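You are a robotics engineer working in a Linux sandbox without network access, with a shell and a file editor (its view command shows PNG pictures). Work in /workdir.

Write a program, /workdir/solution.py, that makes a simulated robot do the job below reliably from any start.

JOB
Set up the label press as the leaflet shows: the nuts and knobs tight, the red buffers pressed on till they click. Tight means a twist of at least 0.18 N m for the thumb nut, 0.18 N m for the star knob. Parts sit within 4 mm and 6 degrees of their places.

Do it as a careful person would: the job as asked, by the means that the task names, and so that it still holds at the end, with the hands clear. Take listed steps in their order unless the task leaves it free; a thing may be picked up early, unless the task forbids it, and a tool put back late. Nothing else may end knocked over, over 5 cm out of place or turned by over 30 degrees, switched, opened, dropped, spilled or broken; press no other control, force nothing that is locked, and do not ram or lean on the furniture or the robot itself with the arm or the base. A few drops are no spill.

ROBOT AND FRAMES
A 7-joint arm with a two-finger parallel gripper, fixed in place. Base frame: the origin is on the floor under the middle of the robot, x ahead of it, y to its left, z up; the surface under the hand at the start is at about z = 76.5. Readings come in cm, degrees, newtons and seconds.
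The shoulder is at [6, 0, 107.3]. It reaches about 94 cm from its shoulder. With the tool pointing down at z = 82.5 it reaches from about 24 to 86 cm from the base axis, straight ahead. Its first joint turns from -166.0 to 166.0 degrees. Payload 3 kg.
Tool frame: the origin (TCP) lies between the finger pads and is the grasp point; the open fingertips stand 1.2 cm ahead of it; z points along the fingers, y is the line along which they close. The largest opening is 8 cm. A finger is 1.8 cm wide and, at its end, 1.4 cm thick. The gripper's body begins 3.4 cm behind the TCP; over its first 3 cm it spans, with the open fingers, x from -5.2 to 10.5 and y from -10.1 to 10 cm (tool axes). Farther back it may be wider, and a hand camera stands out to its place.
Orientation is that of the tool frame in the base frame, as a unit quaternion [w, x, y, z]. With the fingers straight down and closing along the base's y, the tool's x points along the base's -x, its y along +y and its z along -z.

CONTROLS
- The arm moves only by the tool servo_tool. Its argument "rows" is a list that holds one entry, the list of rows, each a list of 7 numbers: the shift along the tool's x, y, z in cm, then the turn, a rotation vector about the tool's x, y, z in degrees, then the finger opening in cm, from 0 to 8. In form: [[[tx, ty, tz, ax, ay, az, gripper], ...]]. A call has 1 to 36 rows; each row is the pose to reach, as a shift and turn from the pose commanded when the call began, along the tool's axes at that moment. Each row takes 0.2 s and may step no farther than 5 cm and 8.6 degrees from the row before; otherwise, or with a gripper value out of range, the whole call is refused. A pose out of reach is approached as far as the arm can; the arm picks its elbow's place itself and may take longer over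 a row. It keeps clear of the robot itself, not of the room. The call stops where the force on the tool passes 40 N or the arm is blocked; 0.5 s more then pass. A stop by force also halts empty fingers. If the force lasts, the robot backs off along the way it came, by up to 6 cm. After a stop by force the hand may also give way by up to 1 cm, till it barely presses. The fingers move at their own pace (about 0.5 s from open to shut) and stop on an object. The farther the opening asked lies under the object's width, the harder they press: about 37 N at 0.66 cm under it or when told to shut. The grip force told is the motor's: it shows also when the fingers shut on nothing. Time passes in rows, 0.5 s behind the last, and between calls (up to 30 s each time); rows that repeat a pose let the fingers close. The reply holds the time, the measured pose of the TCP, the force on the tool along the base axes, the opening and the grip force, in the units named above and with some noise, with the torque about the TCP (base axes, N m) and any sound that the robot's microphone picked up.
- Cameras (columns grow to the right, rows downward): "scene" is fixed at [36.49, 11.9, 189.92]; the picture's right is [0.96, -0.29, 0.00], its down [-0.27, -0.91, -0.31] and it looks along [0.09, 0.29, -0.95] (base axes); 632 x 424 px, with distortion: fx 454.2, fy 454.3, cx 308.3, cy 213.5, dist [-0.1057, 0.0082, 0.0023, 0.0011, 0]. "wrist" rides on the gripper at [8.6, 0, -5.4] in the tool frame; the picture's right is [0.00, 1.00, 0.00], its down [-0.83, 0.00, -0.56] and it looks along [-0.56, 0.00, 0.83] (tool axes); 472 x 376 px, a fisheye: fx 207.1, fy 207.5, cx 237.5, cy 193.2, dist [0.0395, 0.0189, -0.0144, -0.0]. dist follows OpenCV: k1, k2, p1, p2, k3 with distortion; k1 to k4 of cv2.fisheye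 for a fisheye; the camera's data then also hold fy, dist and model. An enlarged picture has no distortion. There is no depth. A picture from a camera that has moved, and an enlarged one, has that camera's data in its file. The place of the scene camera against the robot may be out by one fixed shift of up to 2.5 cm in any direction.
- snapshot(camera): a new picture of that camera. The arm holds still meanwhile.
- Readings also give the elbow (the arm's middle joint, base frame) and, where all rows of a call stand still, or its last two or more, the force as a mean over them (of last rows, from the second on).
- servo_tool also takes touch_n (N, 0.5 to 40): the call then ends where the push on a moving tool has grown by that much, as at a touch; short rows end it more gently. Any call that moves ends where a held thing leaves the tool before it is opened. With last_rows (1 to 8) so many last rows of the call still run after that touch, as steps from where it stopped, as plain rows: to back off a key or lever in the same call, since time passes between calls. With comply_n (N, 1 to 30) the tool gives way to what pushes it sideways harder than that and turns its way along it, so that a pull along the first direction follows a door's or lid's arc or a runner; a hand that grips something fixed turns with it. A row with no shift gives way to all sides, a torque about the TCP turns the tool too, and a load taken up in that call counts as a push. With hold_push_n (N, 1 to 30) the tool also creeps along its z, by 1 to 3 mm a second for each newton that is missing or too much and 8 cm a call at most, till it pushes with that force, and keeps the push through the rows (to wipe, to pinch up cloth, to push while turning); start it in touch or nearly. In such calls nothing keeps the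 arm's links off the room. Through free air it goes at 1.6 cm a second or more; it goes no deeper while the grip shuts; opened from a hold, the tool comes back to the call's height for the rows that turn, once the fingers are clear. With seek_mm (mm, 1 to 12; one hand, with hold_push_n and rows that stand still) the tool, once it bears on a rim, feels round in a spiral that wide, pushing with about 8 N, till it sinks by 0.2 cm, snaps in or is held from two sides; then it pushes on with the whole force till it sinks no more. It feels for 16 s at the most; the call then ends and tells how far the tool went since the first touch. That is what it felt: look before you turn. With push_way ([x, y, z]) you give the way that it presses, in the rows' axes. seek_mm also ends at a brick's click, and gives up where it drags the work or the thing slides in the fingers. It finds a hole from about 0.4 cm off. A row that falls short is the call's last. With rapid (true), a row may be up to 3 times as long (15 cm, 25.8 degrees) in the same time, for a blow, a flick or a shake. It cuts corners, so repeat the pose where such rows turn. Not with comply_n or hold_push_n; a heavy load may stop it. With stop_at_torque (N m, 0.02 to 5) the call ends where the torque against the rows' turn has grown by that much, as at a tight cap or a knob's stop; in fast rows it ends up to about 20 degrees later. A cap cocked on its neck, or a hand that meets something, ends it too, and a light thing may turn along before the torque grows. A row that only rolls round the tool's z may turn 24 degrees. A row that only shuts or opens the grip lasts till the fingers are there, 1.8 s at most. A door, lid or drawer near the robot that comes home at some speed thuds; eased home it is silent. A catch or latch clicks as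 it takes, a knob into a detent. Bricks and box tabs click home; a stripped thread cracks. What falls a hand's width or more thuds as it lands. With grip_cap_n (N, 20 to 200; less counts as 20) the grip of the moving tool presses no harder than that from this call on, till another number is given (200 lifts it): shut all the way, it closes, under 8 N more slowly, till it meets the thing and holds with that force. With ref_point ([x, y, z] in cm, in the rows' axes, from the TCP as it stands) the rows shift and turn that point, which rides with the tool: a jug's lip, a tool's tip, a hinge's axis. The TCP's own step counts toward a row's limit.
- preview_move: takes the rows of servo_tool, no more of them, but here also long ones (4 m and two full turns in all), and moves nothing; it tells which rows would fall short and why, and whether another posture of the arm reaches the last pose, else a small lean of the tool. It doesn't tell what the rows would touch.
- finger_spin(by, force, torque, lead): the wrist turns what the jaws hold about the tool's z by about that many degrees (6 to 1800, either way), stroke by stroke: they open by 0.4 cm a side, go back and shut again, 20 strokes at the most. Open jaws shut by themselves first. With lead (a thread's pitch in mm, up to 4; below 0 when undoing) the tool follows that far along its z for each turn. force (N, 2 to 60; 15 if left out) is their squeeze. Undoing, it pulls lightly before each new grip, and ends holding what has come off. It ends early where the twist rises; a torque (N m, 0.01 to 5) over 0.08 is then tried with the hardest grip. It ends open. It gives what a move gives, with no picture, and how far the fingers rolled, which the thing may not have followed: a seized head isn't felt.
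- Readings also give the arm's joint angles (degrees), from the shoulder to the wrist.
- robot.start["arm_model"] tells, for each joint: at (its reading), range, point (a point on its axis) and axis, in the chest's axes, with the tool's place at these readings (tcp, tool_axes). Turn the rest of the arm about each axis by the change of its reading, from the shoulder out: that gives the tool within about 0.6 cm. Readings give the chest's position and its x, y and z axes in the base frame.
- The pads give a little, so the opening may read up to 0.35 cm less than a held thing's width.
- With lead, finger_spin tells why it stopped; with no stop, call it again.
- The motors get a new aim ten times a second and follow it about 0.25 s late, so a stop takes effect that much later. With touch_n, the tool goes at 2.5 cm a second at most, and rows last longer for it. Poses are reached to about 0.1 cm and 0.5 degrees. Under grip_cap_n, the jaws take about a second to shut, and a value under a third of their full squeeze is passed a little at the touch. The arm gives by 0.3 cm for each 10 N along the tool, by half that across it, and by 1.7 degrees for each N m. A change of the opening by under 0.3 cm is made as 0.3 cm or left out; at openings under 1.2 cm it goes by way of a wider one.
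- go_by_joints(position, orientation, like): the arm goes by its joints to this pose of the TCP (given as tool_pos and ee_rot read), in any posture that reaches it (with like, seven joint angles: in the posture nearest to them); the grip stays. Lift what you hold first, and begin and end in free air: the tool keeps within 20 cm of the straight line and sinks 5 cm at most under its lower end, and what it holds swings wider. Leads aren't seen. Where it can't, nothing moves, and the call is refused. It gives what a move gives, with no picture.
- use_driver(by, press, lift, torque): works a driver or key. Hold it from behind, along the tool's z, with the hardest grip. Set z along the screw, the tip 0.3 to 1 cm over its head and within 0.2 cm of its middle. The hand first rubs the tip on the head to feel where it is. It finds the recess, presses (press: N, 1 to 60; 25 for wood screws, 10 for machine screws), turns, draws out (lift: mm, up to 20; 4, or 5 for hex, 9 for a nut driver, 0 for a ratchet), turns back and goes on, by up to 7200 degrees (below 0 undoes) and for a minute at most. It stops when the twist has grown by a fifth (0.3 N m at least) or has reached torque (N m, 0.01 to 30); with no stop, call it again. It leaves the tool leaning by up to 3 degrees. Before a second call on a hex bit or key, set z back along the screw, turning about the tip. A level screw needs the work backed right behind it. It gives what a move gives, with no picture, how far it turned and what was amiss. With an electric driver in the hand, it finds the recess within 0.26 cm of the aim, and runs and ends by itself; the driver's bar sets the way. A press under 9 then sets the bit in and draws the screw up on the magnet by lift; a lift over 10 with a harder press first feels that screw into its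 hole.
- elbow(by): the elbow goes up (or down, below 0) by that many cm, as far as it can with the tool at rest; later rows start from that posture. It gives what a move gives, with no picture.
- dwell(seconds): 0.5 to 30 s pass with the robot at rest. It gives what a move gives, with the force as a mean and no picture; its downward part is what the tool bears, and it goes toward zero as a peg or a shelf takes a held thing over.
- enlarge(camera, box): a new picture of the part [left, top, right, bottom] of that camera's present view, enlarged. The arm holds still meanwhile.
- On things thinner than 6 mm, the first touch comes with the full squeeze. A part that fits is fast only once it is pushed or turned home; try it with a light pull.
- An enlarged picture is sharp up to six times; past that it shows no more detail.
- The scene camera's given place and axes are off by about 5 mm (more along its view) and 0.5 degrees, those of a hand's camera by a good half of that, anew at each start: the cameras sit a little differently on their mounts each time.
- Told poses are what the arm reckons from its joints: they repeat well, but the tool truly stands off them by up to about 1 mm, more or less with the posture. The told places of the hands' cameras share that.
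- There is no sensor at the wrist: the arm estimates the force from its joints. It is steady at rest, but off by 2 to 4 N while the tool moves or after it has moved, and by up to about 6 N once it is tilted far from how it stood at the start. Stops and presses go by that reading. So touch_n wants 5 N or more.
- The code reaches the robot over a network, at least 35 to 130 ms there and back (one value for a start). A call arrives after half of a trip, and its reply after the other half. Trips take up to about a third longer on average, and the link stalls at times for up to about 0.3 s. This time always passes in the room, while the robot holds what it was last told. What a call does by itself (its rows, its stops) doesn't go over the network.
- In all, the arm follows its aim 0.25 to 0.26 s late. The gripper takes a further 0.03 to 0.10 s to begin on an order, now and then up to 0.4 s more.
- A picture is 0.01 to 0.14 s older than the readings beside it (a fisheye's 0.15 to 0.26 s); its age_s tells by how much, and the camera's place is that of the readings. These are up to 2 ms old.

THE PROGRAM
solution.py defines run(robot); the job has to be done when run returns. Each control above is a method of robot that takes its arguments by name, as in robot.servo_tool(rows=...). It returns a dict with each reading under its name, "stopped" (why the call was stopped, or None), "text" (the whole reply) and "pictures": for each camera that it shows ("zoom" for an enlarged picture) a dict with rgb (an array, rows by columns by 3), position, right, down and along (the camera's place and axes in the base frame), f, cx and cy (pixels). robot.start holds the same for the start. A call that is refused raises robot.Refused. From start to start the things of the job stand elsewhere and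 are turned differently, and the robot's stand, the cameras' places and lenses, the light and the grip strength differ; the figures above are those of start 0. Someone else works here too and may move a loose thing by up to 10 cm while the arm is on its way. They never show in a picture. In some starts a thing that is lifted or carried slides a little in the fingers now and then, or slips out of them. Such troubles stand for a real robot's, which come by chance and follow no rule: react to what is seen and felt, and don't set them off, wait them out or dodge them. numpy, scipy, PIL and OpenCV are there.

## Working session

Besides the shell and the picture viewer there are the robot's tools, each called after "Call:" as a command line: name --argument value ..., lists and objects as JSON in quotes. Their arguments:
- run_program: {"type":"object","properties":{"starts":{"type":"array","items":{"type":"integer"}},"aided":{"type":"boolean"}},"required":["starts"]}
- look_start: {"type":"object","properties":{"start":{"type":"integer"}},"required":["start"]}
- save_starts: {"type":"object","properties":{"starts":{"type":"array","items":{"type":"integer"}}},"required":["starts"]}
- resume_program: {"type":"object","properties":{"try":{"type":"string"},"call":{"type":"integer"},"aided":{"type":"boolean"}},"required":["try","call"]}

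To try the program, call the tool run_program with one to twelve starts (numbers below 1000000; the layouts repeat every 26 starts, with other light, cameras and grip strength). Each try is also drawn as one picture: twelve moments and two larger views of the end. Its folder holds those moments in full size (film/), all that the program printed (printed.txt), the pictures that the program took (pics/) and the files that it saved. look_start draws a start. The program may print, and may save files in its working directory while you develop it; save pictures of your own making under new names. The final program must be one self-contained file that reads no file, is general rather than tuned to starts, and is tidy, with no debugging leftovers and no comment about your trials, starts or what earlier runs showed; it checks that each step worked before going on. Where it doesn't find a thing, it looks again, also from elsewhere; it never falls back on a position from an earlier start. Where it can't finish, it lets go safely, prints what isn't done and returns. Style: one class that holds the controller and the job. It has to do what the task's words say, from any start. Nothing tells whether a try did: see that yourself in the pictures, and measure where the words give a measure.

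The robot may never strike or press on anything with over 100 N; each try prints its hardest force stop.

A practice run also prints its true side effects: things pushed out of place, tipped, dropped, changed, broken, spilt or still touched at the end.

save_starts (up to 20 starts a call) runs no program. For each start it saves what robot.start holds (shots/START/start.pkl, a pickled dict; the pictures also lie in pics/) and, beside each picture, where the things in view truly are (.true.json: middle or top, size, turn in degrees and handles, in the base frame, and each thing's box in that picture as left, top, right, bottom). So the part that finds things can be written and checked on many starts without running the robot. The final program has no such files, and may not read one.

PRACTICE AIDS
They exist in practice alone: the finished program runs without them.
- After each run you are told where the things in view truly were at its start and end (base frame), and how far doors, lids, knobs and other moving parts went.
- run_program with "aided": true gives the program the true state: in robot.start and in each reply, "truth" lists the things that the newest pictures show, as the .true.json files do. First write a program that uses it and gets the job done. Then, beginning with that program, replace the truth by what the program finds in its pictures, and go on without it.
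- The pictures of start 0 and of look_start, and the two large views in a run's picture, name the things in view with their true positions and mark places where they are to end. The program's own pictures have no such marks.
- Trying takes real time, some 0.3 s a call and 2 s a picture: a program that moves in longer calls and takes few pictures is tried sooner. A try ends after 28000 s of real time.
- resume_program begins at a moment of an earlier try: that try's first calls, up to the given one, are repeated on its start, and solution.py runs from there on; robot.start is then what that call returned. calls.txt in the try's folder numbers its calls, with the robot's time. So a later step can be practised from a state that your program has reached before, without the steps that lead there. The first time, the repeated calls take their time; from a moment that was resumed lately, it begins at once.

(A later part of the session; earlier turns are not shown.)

```bash
cd /workdir; wc -l src/*.py dev/*.py; cat src/d_job.py
```

```text
   311 src/a_geo.py
   284 src/b_models.py
   187 src/c_vision.py
   793 src/d_job.py
    61 dev/base.py
    16 dev/build.py
   148 dev/collect.py
    45 dev/colours.py
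   448 dev/d_job_v1.py
    12 dev/e1.py
    22 dev/e2.py
    26 dev/e3.py
    18 dev/e4.py
    27 dev/fit_board.py
    22 dev/fit_board2.py
    48 dev/fit_parts.py
    59 dev/fitdims.py
   284 dev/geo.py
    97 dev/hooks.py
  1595 dev/lib.py
    12 dev/maps.py
    12 dev/mont.py
     4 dev/pick.py
    11 dev/show.py
    20 dev/t1.py
    14 dev/t2.py
    12 dev/t3.py
    14 dev/t4.py
    18 dev/t5.py
    15 dev/t6.py
    56 dev/testplan.py
    54 dev/testrec.py
    39 dev/util.py
    25 dev/view0.py
    20 dev/x1.py
    14 dev/x2.py
    37 dev/x3.py
    20 dev/x4.py
  4900 total


# ---------------------------------------------------------------- the robot and its job

BOARD_HEIGHT = 76.5
TALLEST_PART = 5.5
TILTS = (0, 10, -10, 20, -20, 25, -25, 30, 35, 40, 45, 50, 55, 60)
# Styles of grasp: how much wider than the thing the fingers open, the hand's skew against it, and a penalty.
STYLES = [(1.4, (0, 0, 0), 0), (0.7, (0, 0, 0), 4),
          *[(1.6 + skew / 20, (0, 0, skew * s), 8 + skew / 5) for skew in (15, 30) for s in SIDES],
          *[(1.4 + skew / 12, (skew * s, 0, 0), 8 + skew / 4) for skew in (12, 20, 33) for s in SIDES]]
SCREWED = ("nut", "knob")
PRESSED = ("buffer",)
TIPPY = ("peg", "squeegee")
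TWIST = 0.3
PITCH_MM = 1.0
ATTEMPTS = 9


def closing_yaws(thing, hold):
    """The headings of the hand with which the fingers close on a grip."""
    if hold.across is None and abs(thing.T[2, 2]) > 0.9:
        return np.arange(0, 360, 15)
    across = np.cross(thing.T[:3, 2], Z) if hold.across is None else thing.T[:3, :3] @ hold.across
    return [heading(across) + 90 * s for s in SIDES] if abs(across[2]) < 0.2 else []


def like_poses(part, T):
    """The poses in which a part serves as well as in T."""
    return [T @ upright(0, 0, 0, yaw) for yaw in range(0, 360, part.period if part.period > 90 else 15)]


def strain(T):
    """How awkward a pose is for the arm."""
    wrist, roll = wrist_of(T)
    return max(0, np.linalg.norm(wrist - SHOULDER) - 70) * 0.6 + max(0, abs(roll - 45) - 140) / 15 + hand_lean(T) / 10


def middle_of(thing):
    return apply(thing.T, thing.part.middle)


def corners_of(thing):
    return apply(thing.T, thing.part.corners)


class LabelPress:
    """Finds the parts of the label press and puts them together as the leaflet shows."""

    def __init__(self, robot):
        self.robot = robot
        self.offset = np.zeros(3)
        self.read(robot.start)
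        self.home = dict(position=list(self.reply["tool_pos"]), orientation=list(self.reply["ee_rot"]),
                         like=list(self.reply["joint angles"]))
        self.opening = 8.0
        self.mount = np.eye(4)
        self.table = BOARD_HEIGHT - BOARD_THICKNESS
        self.table_colour = None
        self.board = None
        self.things = []
        self.ground = None
        self.held = None
        self.shunned = []
        self.done = 0

    # ------------------------------------------------------------ moving

    def read(self, reply):
        """Takes in a reply. The offset brings told tool poses into the frame of the camera's told places."""
        self.reply = reply
        self.tool = np.eye(4)
        self.tool[:3, :3] = Rotation.from_quat(np.roll(reply["ee_rot"], -1)).as_matrix()
        self.tool[:3, 3] = reply["tool_pos"] + self.offset
        return reply

    def follow(self, poses, **options):
        """Goes through the poses; False if something stopped it."""
        for first in range(0, len(poses), 35):
            steps = [inverse(self.tool) @ T for T in poses[first:first + 35]]
            rows = [[*map(float, step[:3, 3]), *map(float, turn_of(step)), float(self.opening)] for step in steps]
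            if self.read(self.robot.servo_tool(rows=[rows], **options))["stopped"]:
                if "as was asked" not in self.reply["stopped"]: print("   stopped:", self.reply["stopped"][:150], self.reply["time"])  # dev
                return False
        return True

    def go(self, poses):
        """Goes through the poses in free air, and checks that the hand got there with all that it held."""
        arrived = self.follow(poses + poses[-1:])
        if self.held and not self.holding():
            raise RuntimeError(f"the {self.held.part.name} slipped out of the fingers")
        miss = inverse(poses[-1]) @ self.tool
        if not arrived or np.linalg.norm(miss[:3, 3]) > 0.8 or np.linalg.norm(turn_of(miss)) > 4:
            print("   miss", miss[:3, 3].round(1), turn_of(miss).round(0), self.reply["joint angles"], self.reply["text"][-200:])  # dev
            self.shunned.append(poses[-1])
            raise RuntimeError("the arm did not get where it was sent")

    def move(self, goal, pace=4.3):
        self.go(between(self.tool, goal, pace))

    def set_fingers(self, opening):
        self.opening = opening
        self.follow([self.tool] * 3)

    def relief(self, margin=0.0, without=(), extra=()):
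        relief = relief_of([t for t in self.things if not any(t is w for w in without)] + list(extra), self.table)
        return cv2.dilate(relief, disk(margin / CELL)) if margin else relief

    def moving_points(self, T):
        points = [hand_points(T, self.held.hold.width if self.held else self.opening)]
        if self.held:
            points.append(apply(T @ self.held.inside, self.held.part.points))
        return np.vstack(points)

    def route(self, goal, relief):
        """Poses that lead straight up, across above everything, and straight down to the goal."""
        def drawn_in(T):
            outward = (T[:3, 3] - SHOULDER) * (1, 1, 0)
            return pose(-unit(outward) * np.clip(np.linalg.norm(outward) - 58, 0, 20)) @ T

        def legs(stops):
            return [T for a, b in zip(stops, stops[1:]) for T in between(a, b)]

        def at_least(T, z):
            return raised(T, max(0, z - T[2, 3]))

        options = []
        for detour in ([], [drawn_in(self.tool)], [drawn_in(goal)], [drawn_in(self.tool), drawn_in(goal)]):
            stops = [self.tool, *detour, goal]
            z = max(T[2, 3] - headroom(relief, self.moving_points(T)) for T in [self.tool] + legs(stops)) + 1.5
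            stops = [at_least(T, z) for T in stops]
            poses = legs([self.tool, stops[0]]) + stops[:1] + legs(stops) + stops[-1:] + legs([stops[-1], goal])
            options.append((10 * sum(not in_reach(T, 0.3) for T in poses) + z + 0.3 * len(poses), poses))
        return min(options, key=lambda option: option[0])[1]

    def straighten(self):
        """Takes the arm back to its first posture once the elbow has wandered far to one side."""
        if abs(self.reply["joint angles"][2]) > 50 and not self.held:
            height = self.home["position"][2]
            self.follow(between(self.tool, raised(self.tool, height - self.tool[2, 3])))
            if self.tool[2, 3] > height - 4:
                with contextlib.suppress(self.robot.Refused):
                    self.read(self.robot.go_by_joints(**self.home))
                    print("   straightened", self.reply["joint angles"], self.reply["stopped"])  # dev

    def travel(self, goal):
        """Goes to a pose high enough to clear any loose part, as one may have been moved."""
        self.go(self.route(goal, np.maximum(self.relief(1.0), self.table + TALLEST_PART - 0.5)))

    def dislike(self, T):
        """How awkward a pose is, the more so where the hand has failed before."""
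        return strain(T) + sum(3.0 for bad in self.shunned if np.linalg.norm((bad - T)[:2, 3]) < 1.5
                               and np.linalg.norm(turn_of(inverse(bad) @ T)) < 20)

    # ------------------------------------------------------------ looking

    def view_of(self, picture):
        view = make_view(picture)
        tool = view.T @ inverse(LENS)
        self.tool, self.offset = tool, self.offset + tool[:3, 3] - self.tool[:3, 3]
        view.T = view.T @ self.mount
        boxes = finger_boxes(self.reply["width"]) + BODY_BOXES[:2]
        view.hand = moved(self.tool, shape(*[brick(*spans) for spans in boxes])).solids
        return view

    def snapshot(self):
        return self.view_of(self.robot.snapshot(camera="wrist")["pictures"]["wrist"])

    def enlarge(self, middle, half):
        middle = np.clip(middle, half, PICTURE_SIZE - half)
        frame_box = [int(v) for v in (*(middle - half), *(middle + half))]
        return self.view_of(self.robot.enlarge(camera="wrist", box=frame_box)["pictures"]["zoom"])

    def close_up(self, points):
        """A picture that holds these points."""
        wide = make_view(self.robot.start["pictures"]["wrist"])
        wide.T = self.tool @ LENS @ self.mount
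        pixels = project(wide, points).clip(0, PICTURE_SIZE)
        half = max(np.ptp(pixels, axis=0).max() / 2 + 12, 40)
        return self.snapshot() if half > 140 else self.enlarge((pixels.min(0) + pixels.max(0)) / 2, half)

    def eye_pose(self, point, distance, yaw, tilt, sight=CLEAR_SIGHT):
        """The tool pose from which the camera sees a point clear of the fingers."""
        T = hand_pose((0, 0, 0), yaw, tilt)
        ray = np.array([-np.sin(np.radians(sight)), 0, np.cos(np.radians(sight))])
        T[:3, 3] = point - T[:3, :3] @ (distance * ray + LENS[:3, 3])
        return T

    def look_at(self, point, distance, turn=0.0):
        """Brings the camera over a point, turned by about that much from how it stands."""
        relief = self.relief(2.0)
        options = sorted((abs(change) / 90 + abs(tilt - CLEAR_SIGHT) / 12 + extra / 3, change, tilt, extra)
                         for change in range(-180, 180, 15) for tilt in (0, 14, 28, 40) for extra in (0, 6, 12))
        for _, change, tilt, extra in options:
            T = self.eye_pose(point, distance + extra, hand_yaw(self.tool) + turn + change, tilt)
            if in_reach(T) and self.dislike(T) < strain(T) + 1 and headroom(relief, self.moving_points(T)) > 2.5:
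                self.travel(T)
                return True
        return False

    def calibrate(self):
        """Finds the board, and with it how the camera sits on the hand."""
        view = self.snapshot()
        places = [(x, y, BOARD_HEIGHT) for x, y in ((45, 35), (55, 0), (10, 55), (45, -35))]
        while True:
            self.table_colour = np.median(log_colours(view.rgb[PALM].reshape(-1, 3)), 0) + TABLE_ON_WHITE
            merit, T = find_board(top_view(view, (*self.tool[:2, 3], BOARD_HEIGHT), 70, 0.5, self.table_colour))
            if merit > 0.5 and self.study_board(T):
                return
            if not places:
                raise RuntimeError("the board was not found")
            self.look_at(T[:3, 3] if merit > 0.2 and len(places) == 4 else np.array(places[-1]), 40)
            places.pop()
            view = self.snapshot()

    def study_board(self, T):
        """Looks at the board from all sides and fits its pose together with the camera's mount."""
        loose = (1, 1, 1, 0, 0, 3)
        self.mount = np.eye(4)
        self.look_at(T[:3, 3], 38)
        wide, close = [self.snapshot()], []
        _, T = find_board(top_view(wide[0], T[:3, 3], 40, 0.5, self.table_colour))
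        T = fit(wide, BOARD_RIM, T, loose, (1.5, 1.0, 0.6, 0.3)).T
        self.things = [Record(part=BOARD, T=T, fixed=True)]
        facing = heading(T[:3, 3] - SHOULDER) + 180
        for roll, tilt, distance in ((-90, 0, 27), (0, -10, 22), (0, 25, 30), (90, 25, 22), (180, 28, 28), (180, 0, 20)):
            eye = self.eye_pose(T[:3, 3], distance, facing + roll, tilt, 20)
            if in_reach(eye) and self.follow(between(self.tool, eye) + [eye]):
                wide.append(self.snapshot())
                close.append(self.enlarge(PICTURE_SIZE / 2 - (0, 70), 110))
        rough = fit(wide, BOARD_RIM, T, loose, (1.8, 1.4, 1.0, 0.7, 0.5, 0.3), mount_spread=(0.5,) * 6)
        for view in close:
            view.T = view.T @ rough.mount
        T = max((fit(wide, BOARD.shape, rough.T @ upright(0, 0, 0, yaw), loose, (0.2,)) for yaw in (0, 180)),
                key=lambda fitted: fitted.support).T
        fine = fit(wide + close, BOARD.shape, T, loose, (0.3, 0.2, 0.15, 0.1, 0.06), mount_spread=(0.5,) * 6)
        print("board", fine.T[:3, 3].round(2), "support %.2f" % fine.support)  # dev
        if fine.support < 0.6 or len(close) < 4:
            return False
        self.mount, self.table = rough.mount @ fine.mount, fine.T[2, 3] - BOARD_THICKNESS
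        self.board = Record(part=BOARD, T=fine.T, fixed=True)
        self.things = [self.board]
        beside = apply(fine.T, [(x * s, y, -BOARD_THICKNESS) for s in SIDES for x in range(21, 28) for y in range(-15, 16)])
        colours = []
        for view in wide:
            pixels = project(view, beside)
            seen = in_picture(view, pixels) & ~hidden(beside, view.T[:3, 3], view.hand, 0)
            colours.append(log_colours(sample(view.rgb, pixels[None])[0][seen]))
        self.table_colour = np.median(np.vstack(colours), 0)
        return True

    def on_table(self, x, y):
        return apply(self.board.T, (x, y, -BOARD_THICKNESS))

    def levels_at(self, place, margin):
        """The heights at which a thing may lie at a place."""
        beyond = (np.abs(apply(inverse(self.board.T), (*place, 0))[:2]) - BOARD.size[:2] / 2).max()
        return [self.table] * int(beyond > -margin) + [self.table + BOARD_THICKNESS] * int(beyond <= margin)

    def screens(self, point, radius, without=None):
        """The solids near a point that may hide something."""
        solids = [s for t in self.things if t is not without for s in moved(t.T, shape(solids=t.part.solids)).solids]
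        return [s for s in solids if np.linalg.norm(np.clip(point, s.corners.min(0), s.corners.max(0)) - point) < radius]

    def scan(self, point, distance, turn=0.0):
        """Looks at the table round a point and brings the list of things up to date."""
        if not self.look_at(point, distance, turn):
            return
        view = self.enlarge(PICTURE_SIZE / 2 - (0, 70), 125)
        height = view.T[2, 3] - self.table
        top = top_view(view, (*point[:2], self.table), 0.85 * height, 0.05 + 0.002 * height, self.table_colour)
        taken = off_table(top)
        for thing in self.things:
            if thing.fixed:
                taken |= grown(top, shadow(top, thing.part.solids[thing is self.board:], thing.T), 0.2)
        screens = moved(self.board.T, shape(solids=BOARD.solids[:1])).solids
        kept, doubtful = [], []
        for thing in self.things:
            if thing.fixed or not in_view(top, thing):
                kept.append(thing)
            else:
                checked = judge(top, thing, taken, screens, (0.2, 0.2, 0, 0, 0, 3))
                (kept if checked.quality > 0.72 else doubtful).append(checked if checked.quality > 0.72 else thing)
< truncated lines 324-558 >
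...e(grasp.T) @ thing.T
        self.opening = grasp.opening
        self.travel(raised(grasp.T, corners_of(thing)[:, 2].max() + 3.0 - grasp.T[2, 3]))
        seen = fit([self.close_up(corners_of(thing))], part.shape, thing.T, (0.2, 0.2, 0, 0, 0, 3),
                   (0.3, 0.2, 0.1, 0.06), screens=self.screens(middle_of(thing), 10, thing))
        print("  pick", part.name, "support %.2f" % seen.support, seen.change.round(2)[[0, 1, 5]], "tilt %.0f" % hand_lean(grasp.T), "roll %.0f" % wrist_of(grasp.T)[1], "w", grasp.hold.width, "cost %.1f" % grasp.cost)  # dev
        if seen.support < 0.45:
            raise RuntimeError(f"the {part.name} is not where it was")
        thing.T = seen.T
        goal = thing.T @ inverse(inside)
        above = raised(goal, self.tool[2, 3] - goal[2, 3] - 0.6)
        self.shunned.append(goal)
        if not self.follow([above] + between(above, goal, 0.5) + [goal] * 2, touch_n=10):
            if np.linalg.norm((self.tool - goal)[:3, 3]) > 0.3:
                raise RuntimeError(f"the fingers met something on their way to the {part.name}")
            self.move(raised(self.tool, 0.2))
        self.set_fingers(0.0)
        inside = inverse(self.tool) @ about(apply(thing.T, grasp.hold.point), grasp.skew) @ thing.T
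        inside[1, 3] -= apply(inside, grasp.hold.point)[1]
        self.held = Record(part=part, hold=grasp.hold, inside=inside, tilt=hand_tilt(goal))
        print("   width", self.reply["width"], "grip", self.reply["grip_force"], "F", self.reply["force"], "at", apply(inside, grasp.hold.point).round(2))  # dev
        self.forget(thing)
        if not self.holding():
            raise RuntimeError(f"the fingers missed the {part.name}")
        self.shunned.pop()
        self.move(raised(self.tool, 2.0), 0.7)

    def check_hold(self):
        """Measures how the held part sits in the fingers, where it may have slid or turned."""
        part, before, axes = self.held.part, self.held_pose(), self.tool[:3, :3]
        view = self.close_up(np.vstack([apply(raised(before, z), part.corners) for z in (-0.8, 0.2)]))
        pivot = pose(apply(before, self.held.hold.point)) @ turned_only(self.tool)
        reaches = (0.3, 0.2, 0.12, 0.08, 0.05)
        firm = fit([view], part.shape, before, (0.15, 0.1, 0.03, 1, 1, 2), reaches, axes)
        slips = [(0, 0, 0)] if firm.support > 0.8 else itertools.product((0, 0.5, -0.5), (0, 0.5, 1), (0, 10, -10))
        slid = max((fit([view], part.shape, pivot @ pose((x, 0, z), (0, turn, 0)) @ inverse(pivot) @ before,
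                        (0.4, 0.1, 0.4, 2, 6, 2), (0.4, *reaches), axes) for x, z, turn in slips), key=lambda f: f.support)
        seen = slid if slid.support > firm.support + 0.07 else firm
        print("   in hand %.2f" % firm.support, firm.change.round(2), "| free %.2f" % slid.support, ((slid.T - before)[:3, 3] @ axes).round(2), (turn_of(slid.T @ inverse(before)) @ axes).round(1), "SLID" * (seen is slid))  # dev
        if seen.support < 0.45:
            raise RuntimeError(f"the {part.name} can't be made out in the fingers")
        self.held.inside = inverse(self.tool) @ seen.T

    def hover(self, goal):
        """Brings the held part over its goal and measures the hold; tells how high it has to start."""
        entry = -headroom(self.relief(0.6), apply(goal, self.held.part.points))
        self.travel(raised(goal, entry + 1.3) @ inverse(self.held.inside))
        self.check_hold()
        return entry

    def downward(self):
        return [float(v) for v in -self.tool[2, :3]]

    def gap_to(self, goal):
        return float(self.held_pose()[2, 3] - goal[2, 3])

    def lower(self, goal, force=7):
        """Lowers the held part on to its goal till it touches; tells how far above the goal it stopped."""
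        seat = goal @ inverse(self.held.inside)
        start = raised(seat, self.tool[2, 3] - seat[2, 3] - 0.1)
        self.follow(between(self.tool, start) + between(start, raised(seat, -0.7), 0.2), touch_n=force)
        print("   lowered: gap %.2f" % self.gap_to(goal), "off", (inverse(goal) @ self.held_pose())[:2, 3].round(2), turn_of(inverse(goal) @ self.held_pose()).round(1), "F", self.reply["force"], self.reply.get("sound", ""))  # dev
        return self.gap_to(goal)

    def feel_in(self, goal, force=10):
        """Feels round for the hole, pressing straight down; tells how far above the goal the part then is."""
        self.follow([self.tool] * 3, hold_push_n=force, seek_mm=3, push_way=self.downward())
        print("   seek: gap %.2f" % self.gap_to(goal), "off", (inverse(goal) @ self.held_pose())[:2, 3].round(2), "F", self.reply["force"], [l for l in self.reply["text"].split("\n") if "click" in l or "sound" in l or "heard" in l])  # dev
        return self.gap_to(goal)

    def start_thread(self, goal):
        """Turns the held nut or knob on its stud under a light push; tells whether it then resists a light pull."""
        if self.gap_to(goal) > 0.9:
            return False
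        axis, turn = self.held_pose(), min(270, wrist_of(self.tool)[1] + 95)
        self.follow([axis @ upright(0, 0, 0, -angle) @ inverse(self.held.inside) for angle in np.arange(8, turn, 8)],
                    hold_push_n=6)
        before = self.tool
        print("   rolled: gap %.2f" % self.gap_to(goal), "off", (inverse(goal) @ self.held_pose())[:2, 3].round(2), "F", self.reply["force"])  # dev
        self.follow(between(before, raised(before, 0.45), 0.15))
        rise = self.tool[2, 3] - before[2, 3]
        print("   pulled: rise %.2f" % rise, "F", self.reply["force"])  # dev
        self.follow([raised(self.tool, -0.27)] * 2)
        return rise < 0.27

    def tighten(self, goal):
        """Spins the nut or knob down; tells whether it came tight."""
        for spins in range(6):
            reply = self.read(self.robot.finger_spin(by=1000, torque=TWIST, lead=1.2 * PITCH_MM))
            print("   spin: gap %.2f" % self.gap_to(goal), "off", (inverse(goal) @ self.held_pose())[:2, 3].round(2), reply["text"].split("chest axes")[1].split("\n")[1:], reply["time"])  # dev
            if spins > 0 and self.stands_firm(goal):
                return True
        return False

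    def stands_firm(self, goal):
        """Turns the nut or knob on with the hardest grip; True if it stays and forces the fingers over its corners.

        That takes a twist of the squeeze times the length of a flat, which is more than the job asks for.
        """
        self.set_fingers(self.held.hold.width + 1.4)
        seat = goal @ inverse(self.held.inside)
        self.move(about(goal[:3, 3], (170 - wrist_of(seat)[1]) * Z) @ seat)
        self.set_fingers(0.0)
        start, widths = self.tool, []
        for angle in range(8, 200, 8):
            self.follow([about(goal[:3, 3], -angle * Z) @ start] * 2)
            widths.append(self.reply["width"])
            probe(self, goal)  # dev
            if len(widths) > 10 and np.ptp(widths[-7:]) > 0.08:
                print("   firm", widths)  # dev
                return True
        print("   not firm", widths)  # dev
        return False

    def press_home(self, goal):
        """Presses the held buffer on to its pin; tells whether it clicked."""
        for force in (20, 30):
            self.feel_in(goal, force)
            if "snap" in self.reply["text"] or "click" in self.reply["text"]:
                return True
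        return self.gap_to(goal) < 0.1

    def seat(self, goal):
        """Brings the held part on to its studs or into its seat."""
        name = self.held.part.name
        for _ in range(3):
            entry = self.hover(goal)
            if not self.suits(self.held.part, raised(goal, 0.15) @ inverse(self.held.inside), self.held.hold.width, self.relief()):
                raise RuntimeError(f"the {name} has turned in the fingers")
            for height in (0.8, 0.5, 0.25):
                self.move(raised(goal, entry + height) @ inverse(self.held.inside), 0.3)
            print("   over: entry %.2f" % entry, "off", (inverse(goal) @ self.held_pose())[:2, 3].round(2))  # dev
            gap = self.lower(goal)
            if name in SCREWED:
                seated = self.start_thread(goal)
            elif name in PRESSED:
                seated = self.press_home(goal)
            else:
                seated = gap < 0.3 or self.feel_in(goal) < 0.3 or self.lower(goal, 12) < 0.4
            if seated:
                return
        raise RuntimeError(f"the {name} did not go on")

    def let_go(self, T):
        """Opens the fingers a little and lifts them clear of the part, which is taken to be at T."""
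        thing = Record(part=self.held.part, T=T, fixed=False, quality=0.6)
        self.set_fingers(min(8.0, self.held.hold.width + 1.0))
        self.held = None
        self.things.append(thing)
        self.move(raised(self.tool, max(corners_of(thing)[:, 2].max() + 3.5 - self.tool[2, 3], 2)), 1.0)
        return thing

    def set_down(self, spots):
        """Sets the held part down on one of the spots."""
        held, goal = self.held, None
        for measured in (False, True):
            spots = spots if goal is None else sorted(spots, key=lambda s: np.linalg.norm(s.point - goal[:3, 3]))[:1]
            landing = self.landing(held.part, held.inside, held.hold.width, spots, self.relief(0.3), held.tilt)
            if landing is None and goal is None:
                raise RuntimeError(f"there is no room for the {held.part.name}")
            goal = landing.goal if landing else goal
            self.travel(raised(goal, 1.5) @ inverse(held.inside))
            if not measured:
                with contextlib.suppress(RuntimeError):
                    self.check_hold()
        self.lower(goal)
        self.let_go(self.held_pose())

    def drag(self, thing, plan):
        """Slides a thing over the table under the shut fingertips."""
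        self.set_fingers(0.0)
        self.travel(raised(plan.T, 1.0))
        if self.follow(between(self.tool, raised(plan.T, -0.8), 0.2), touch_n=6):
            raise RuntimeError(f"the {thing.part.name} is not where it was")
        self.follow(between(self.tool, pose(plan.shift) @ self.tool, 0.4), hold_push_n=7, push_way=self.downward())
        print("   dragged", plan.shift.round(1), self.reply["force"])  # dev
        thing.T, thing.quality = pose(plan.shift) @ thing.T, 0.6
        self.shunned.append(plan.T)
        self.move(raised(self.tool, 4), 1.0)
        self.set_fingers(8.0)

    def confirm(self, thing, goal):
        """Whether a thing is seen to sit at its goal; if so, it counts as fixed."""
        self.set_fingers(8.0)
        seen = fit([self.close_up(apply(goal, thing.part.corners))], thing.part.shape, thing.T,
                   (0.15, 0.15, 0.05, 1, 1, 3), (0.3, 0.2, 0.1, 0.06), screens=self.screens(goal[:3, 3], 12, thing))
        error = inverse(goal) @ seen.T
        print("   placed support %.2f" % seen.support, error[:3, 3].round(2), turn_of(error).round(1))  # dev
        thing.T, thing.fixed = upright(*seen.T[:2, 3], goal[2, 3], heading(seen.T[:3, 0])), True
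        return True

    def recover(self):
        """Gets the hand free after a setback: a part that is still held is set down, a lost one is looked for."""
        if self.holding():
            self.set_down(self.free_spots(self.held.part, self.tool[:3, 3]))
            return
        below = np.array([*self.tool[:2, 3], self.table])
        if self.opening < 0.1:
            self.set_fingers(min(8.0, self.reply["width"] + 2.0))
        self.held = None
        self.move(raised(self.tool, max(self.table + 12 - self.tool[2, 3], 1)), 1.5)
        if self.ground is not None:
            self.scan(below, 32)

    # ------------------------------------------------------------ the job

    def make_way(self, thing):
        """Moves a part that can't be fitted from where it lies, or else one that is in its way."""
        name, middle = thing.part.name, middle_of(thing)
        plan = self.plan_shift(thing)
        if plan is None:
            others = sorted((t for t in self.things if t is not thing and not t.fixed and t.part.grips),
                            key=lambda t: np.linalg.norm(corners_of(t) - middle, axis=1).min())
            blocking = next((others[:n] for n in range(1, 5) if self.ease(thing, others[:n]) < 15), [])
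            thing, plan = next(((t, p) for t in blocking[::-1] if (p := self.plan_shift(t, middle))), (thing, None))
        if plan:
            print("  shifting", thing.part.name)  # dev
            self.pick(thing, plan.grasp)
            self.set_down(plan.spots)
        elif name not in TIPPY and (plan := self.plan_drag(thing)):
            self.drag(thing, plan)
        else:
            raise RuntimeError(f"the {name} can't be taken where it lies")

    def install(self, name, host, place):
        """One attempt at a step of the leaflet; False if it only prepared the way."""
        if host != "board":
            self.remeasure(self.placed(host))
        goals = like_poses(PARTS[name], self.placed(host).T @ upright(*place))
        for other in self.boxed_in(PARTS[name], goals[0]):
            if other.part.name != name or len(self.loose(name)) > 1:
                other.quality = 0.7
                self.make_way(other)
                return False
        thing = self.locate(name, goals)
        plan = self.plan(thing, goals)
        if plan is None:
            self.make_way(thing)
            return False
        self.pick(thing, plan.grasp)
        self.seat(plan.goal)
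        if name in SCREWED and not self.tighten(plan.goal):
            raise RuntimeError(f"the {name} did not come tight")
        seat = upright(*self.held_pose()[:2, 3], plan.goal[2, 3], heading(self.held_pose()[:3, 0]))
        return self.confirm(self.let_go(seat), plan.goal)

    def persist(self, action, *arguments):
        """Tries an action till it reports success, freeing the hand after each setback."""
        setback = False
        for _ in range(ATTEMPTS):
            try:
                if setback:
                    self.recover()
                setback = False
                self.straighten()
                if action(*arguments):
                    return True
            except (RuntimeError, self.robot.Refused) as trouble:
                print("Setback:", trouble)
                setback = True
        return False

    def work(self):
        if self.ground is not None or self.persist(self.get_bearings):
            while self.done < len(STEPS) and self.persist(self.install, *STEPS[self.done]):
                self.done += 1
        with contextlib.suppress(RuntimeError, self.robot.Refused):
            if self.held:
                self.recover()
            self.move(raised(self.tool, max(self.table + 25 - self.tool[2, 3], 1)))
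        left = [name for name, _, _ in STEPS[self.done:]]
        print("Not done: " + ", ".join(left) if left else "The label press is set up.")


def run(robot):
    LabelPress(robot).work()
```

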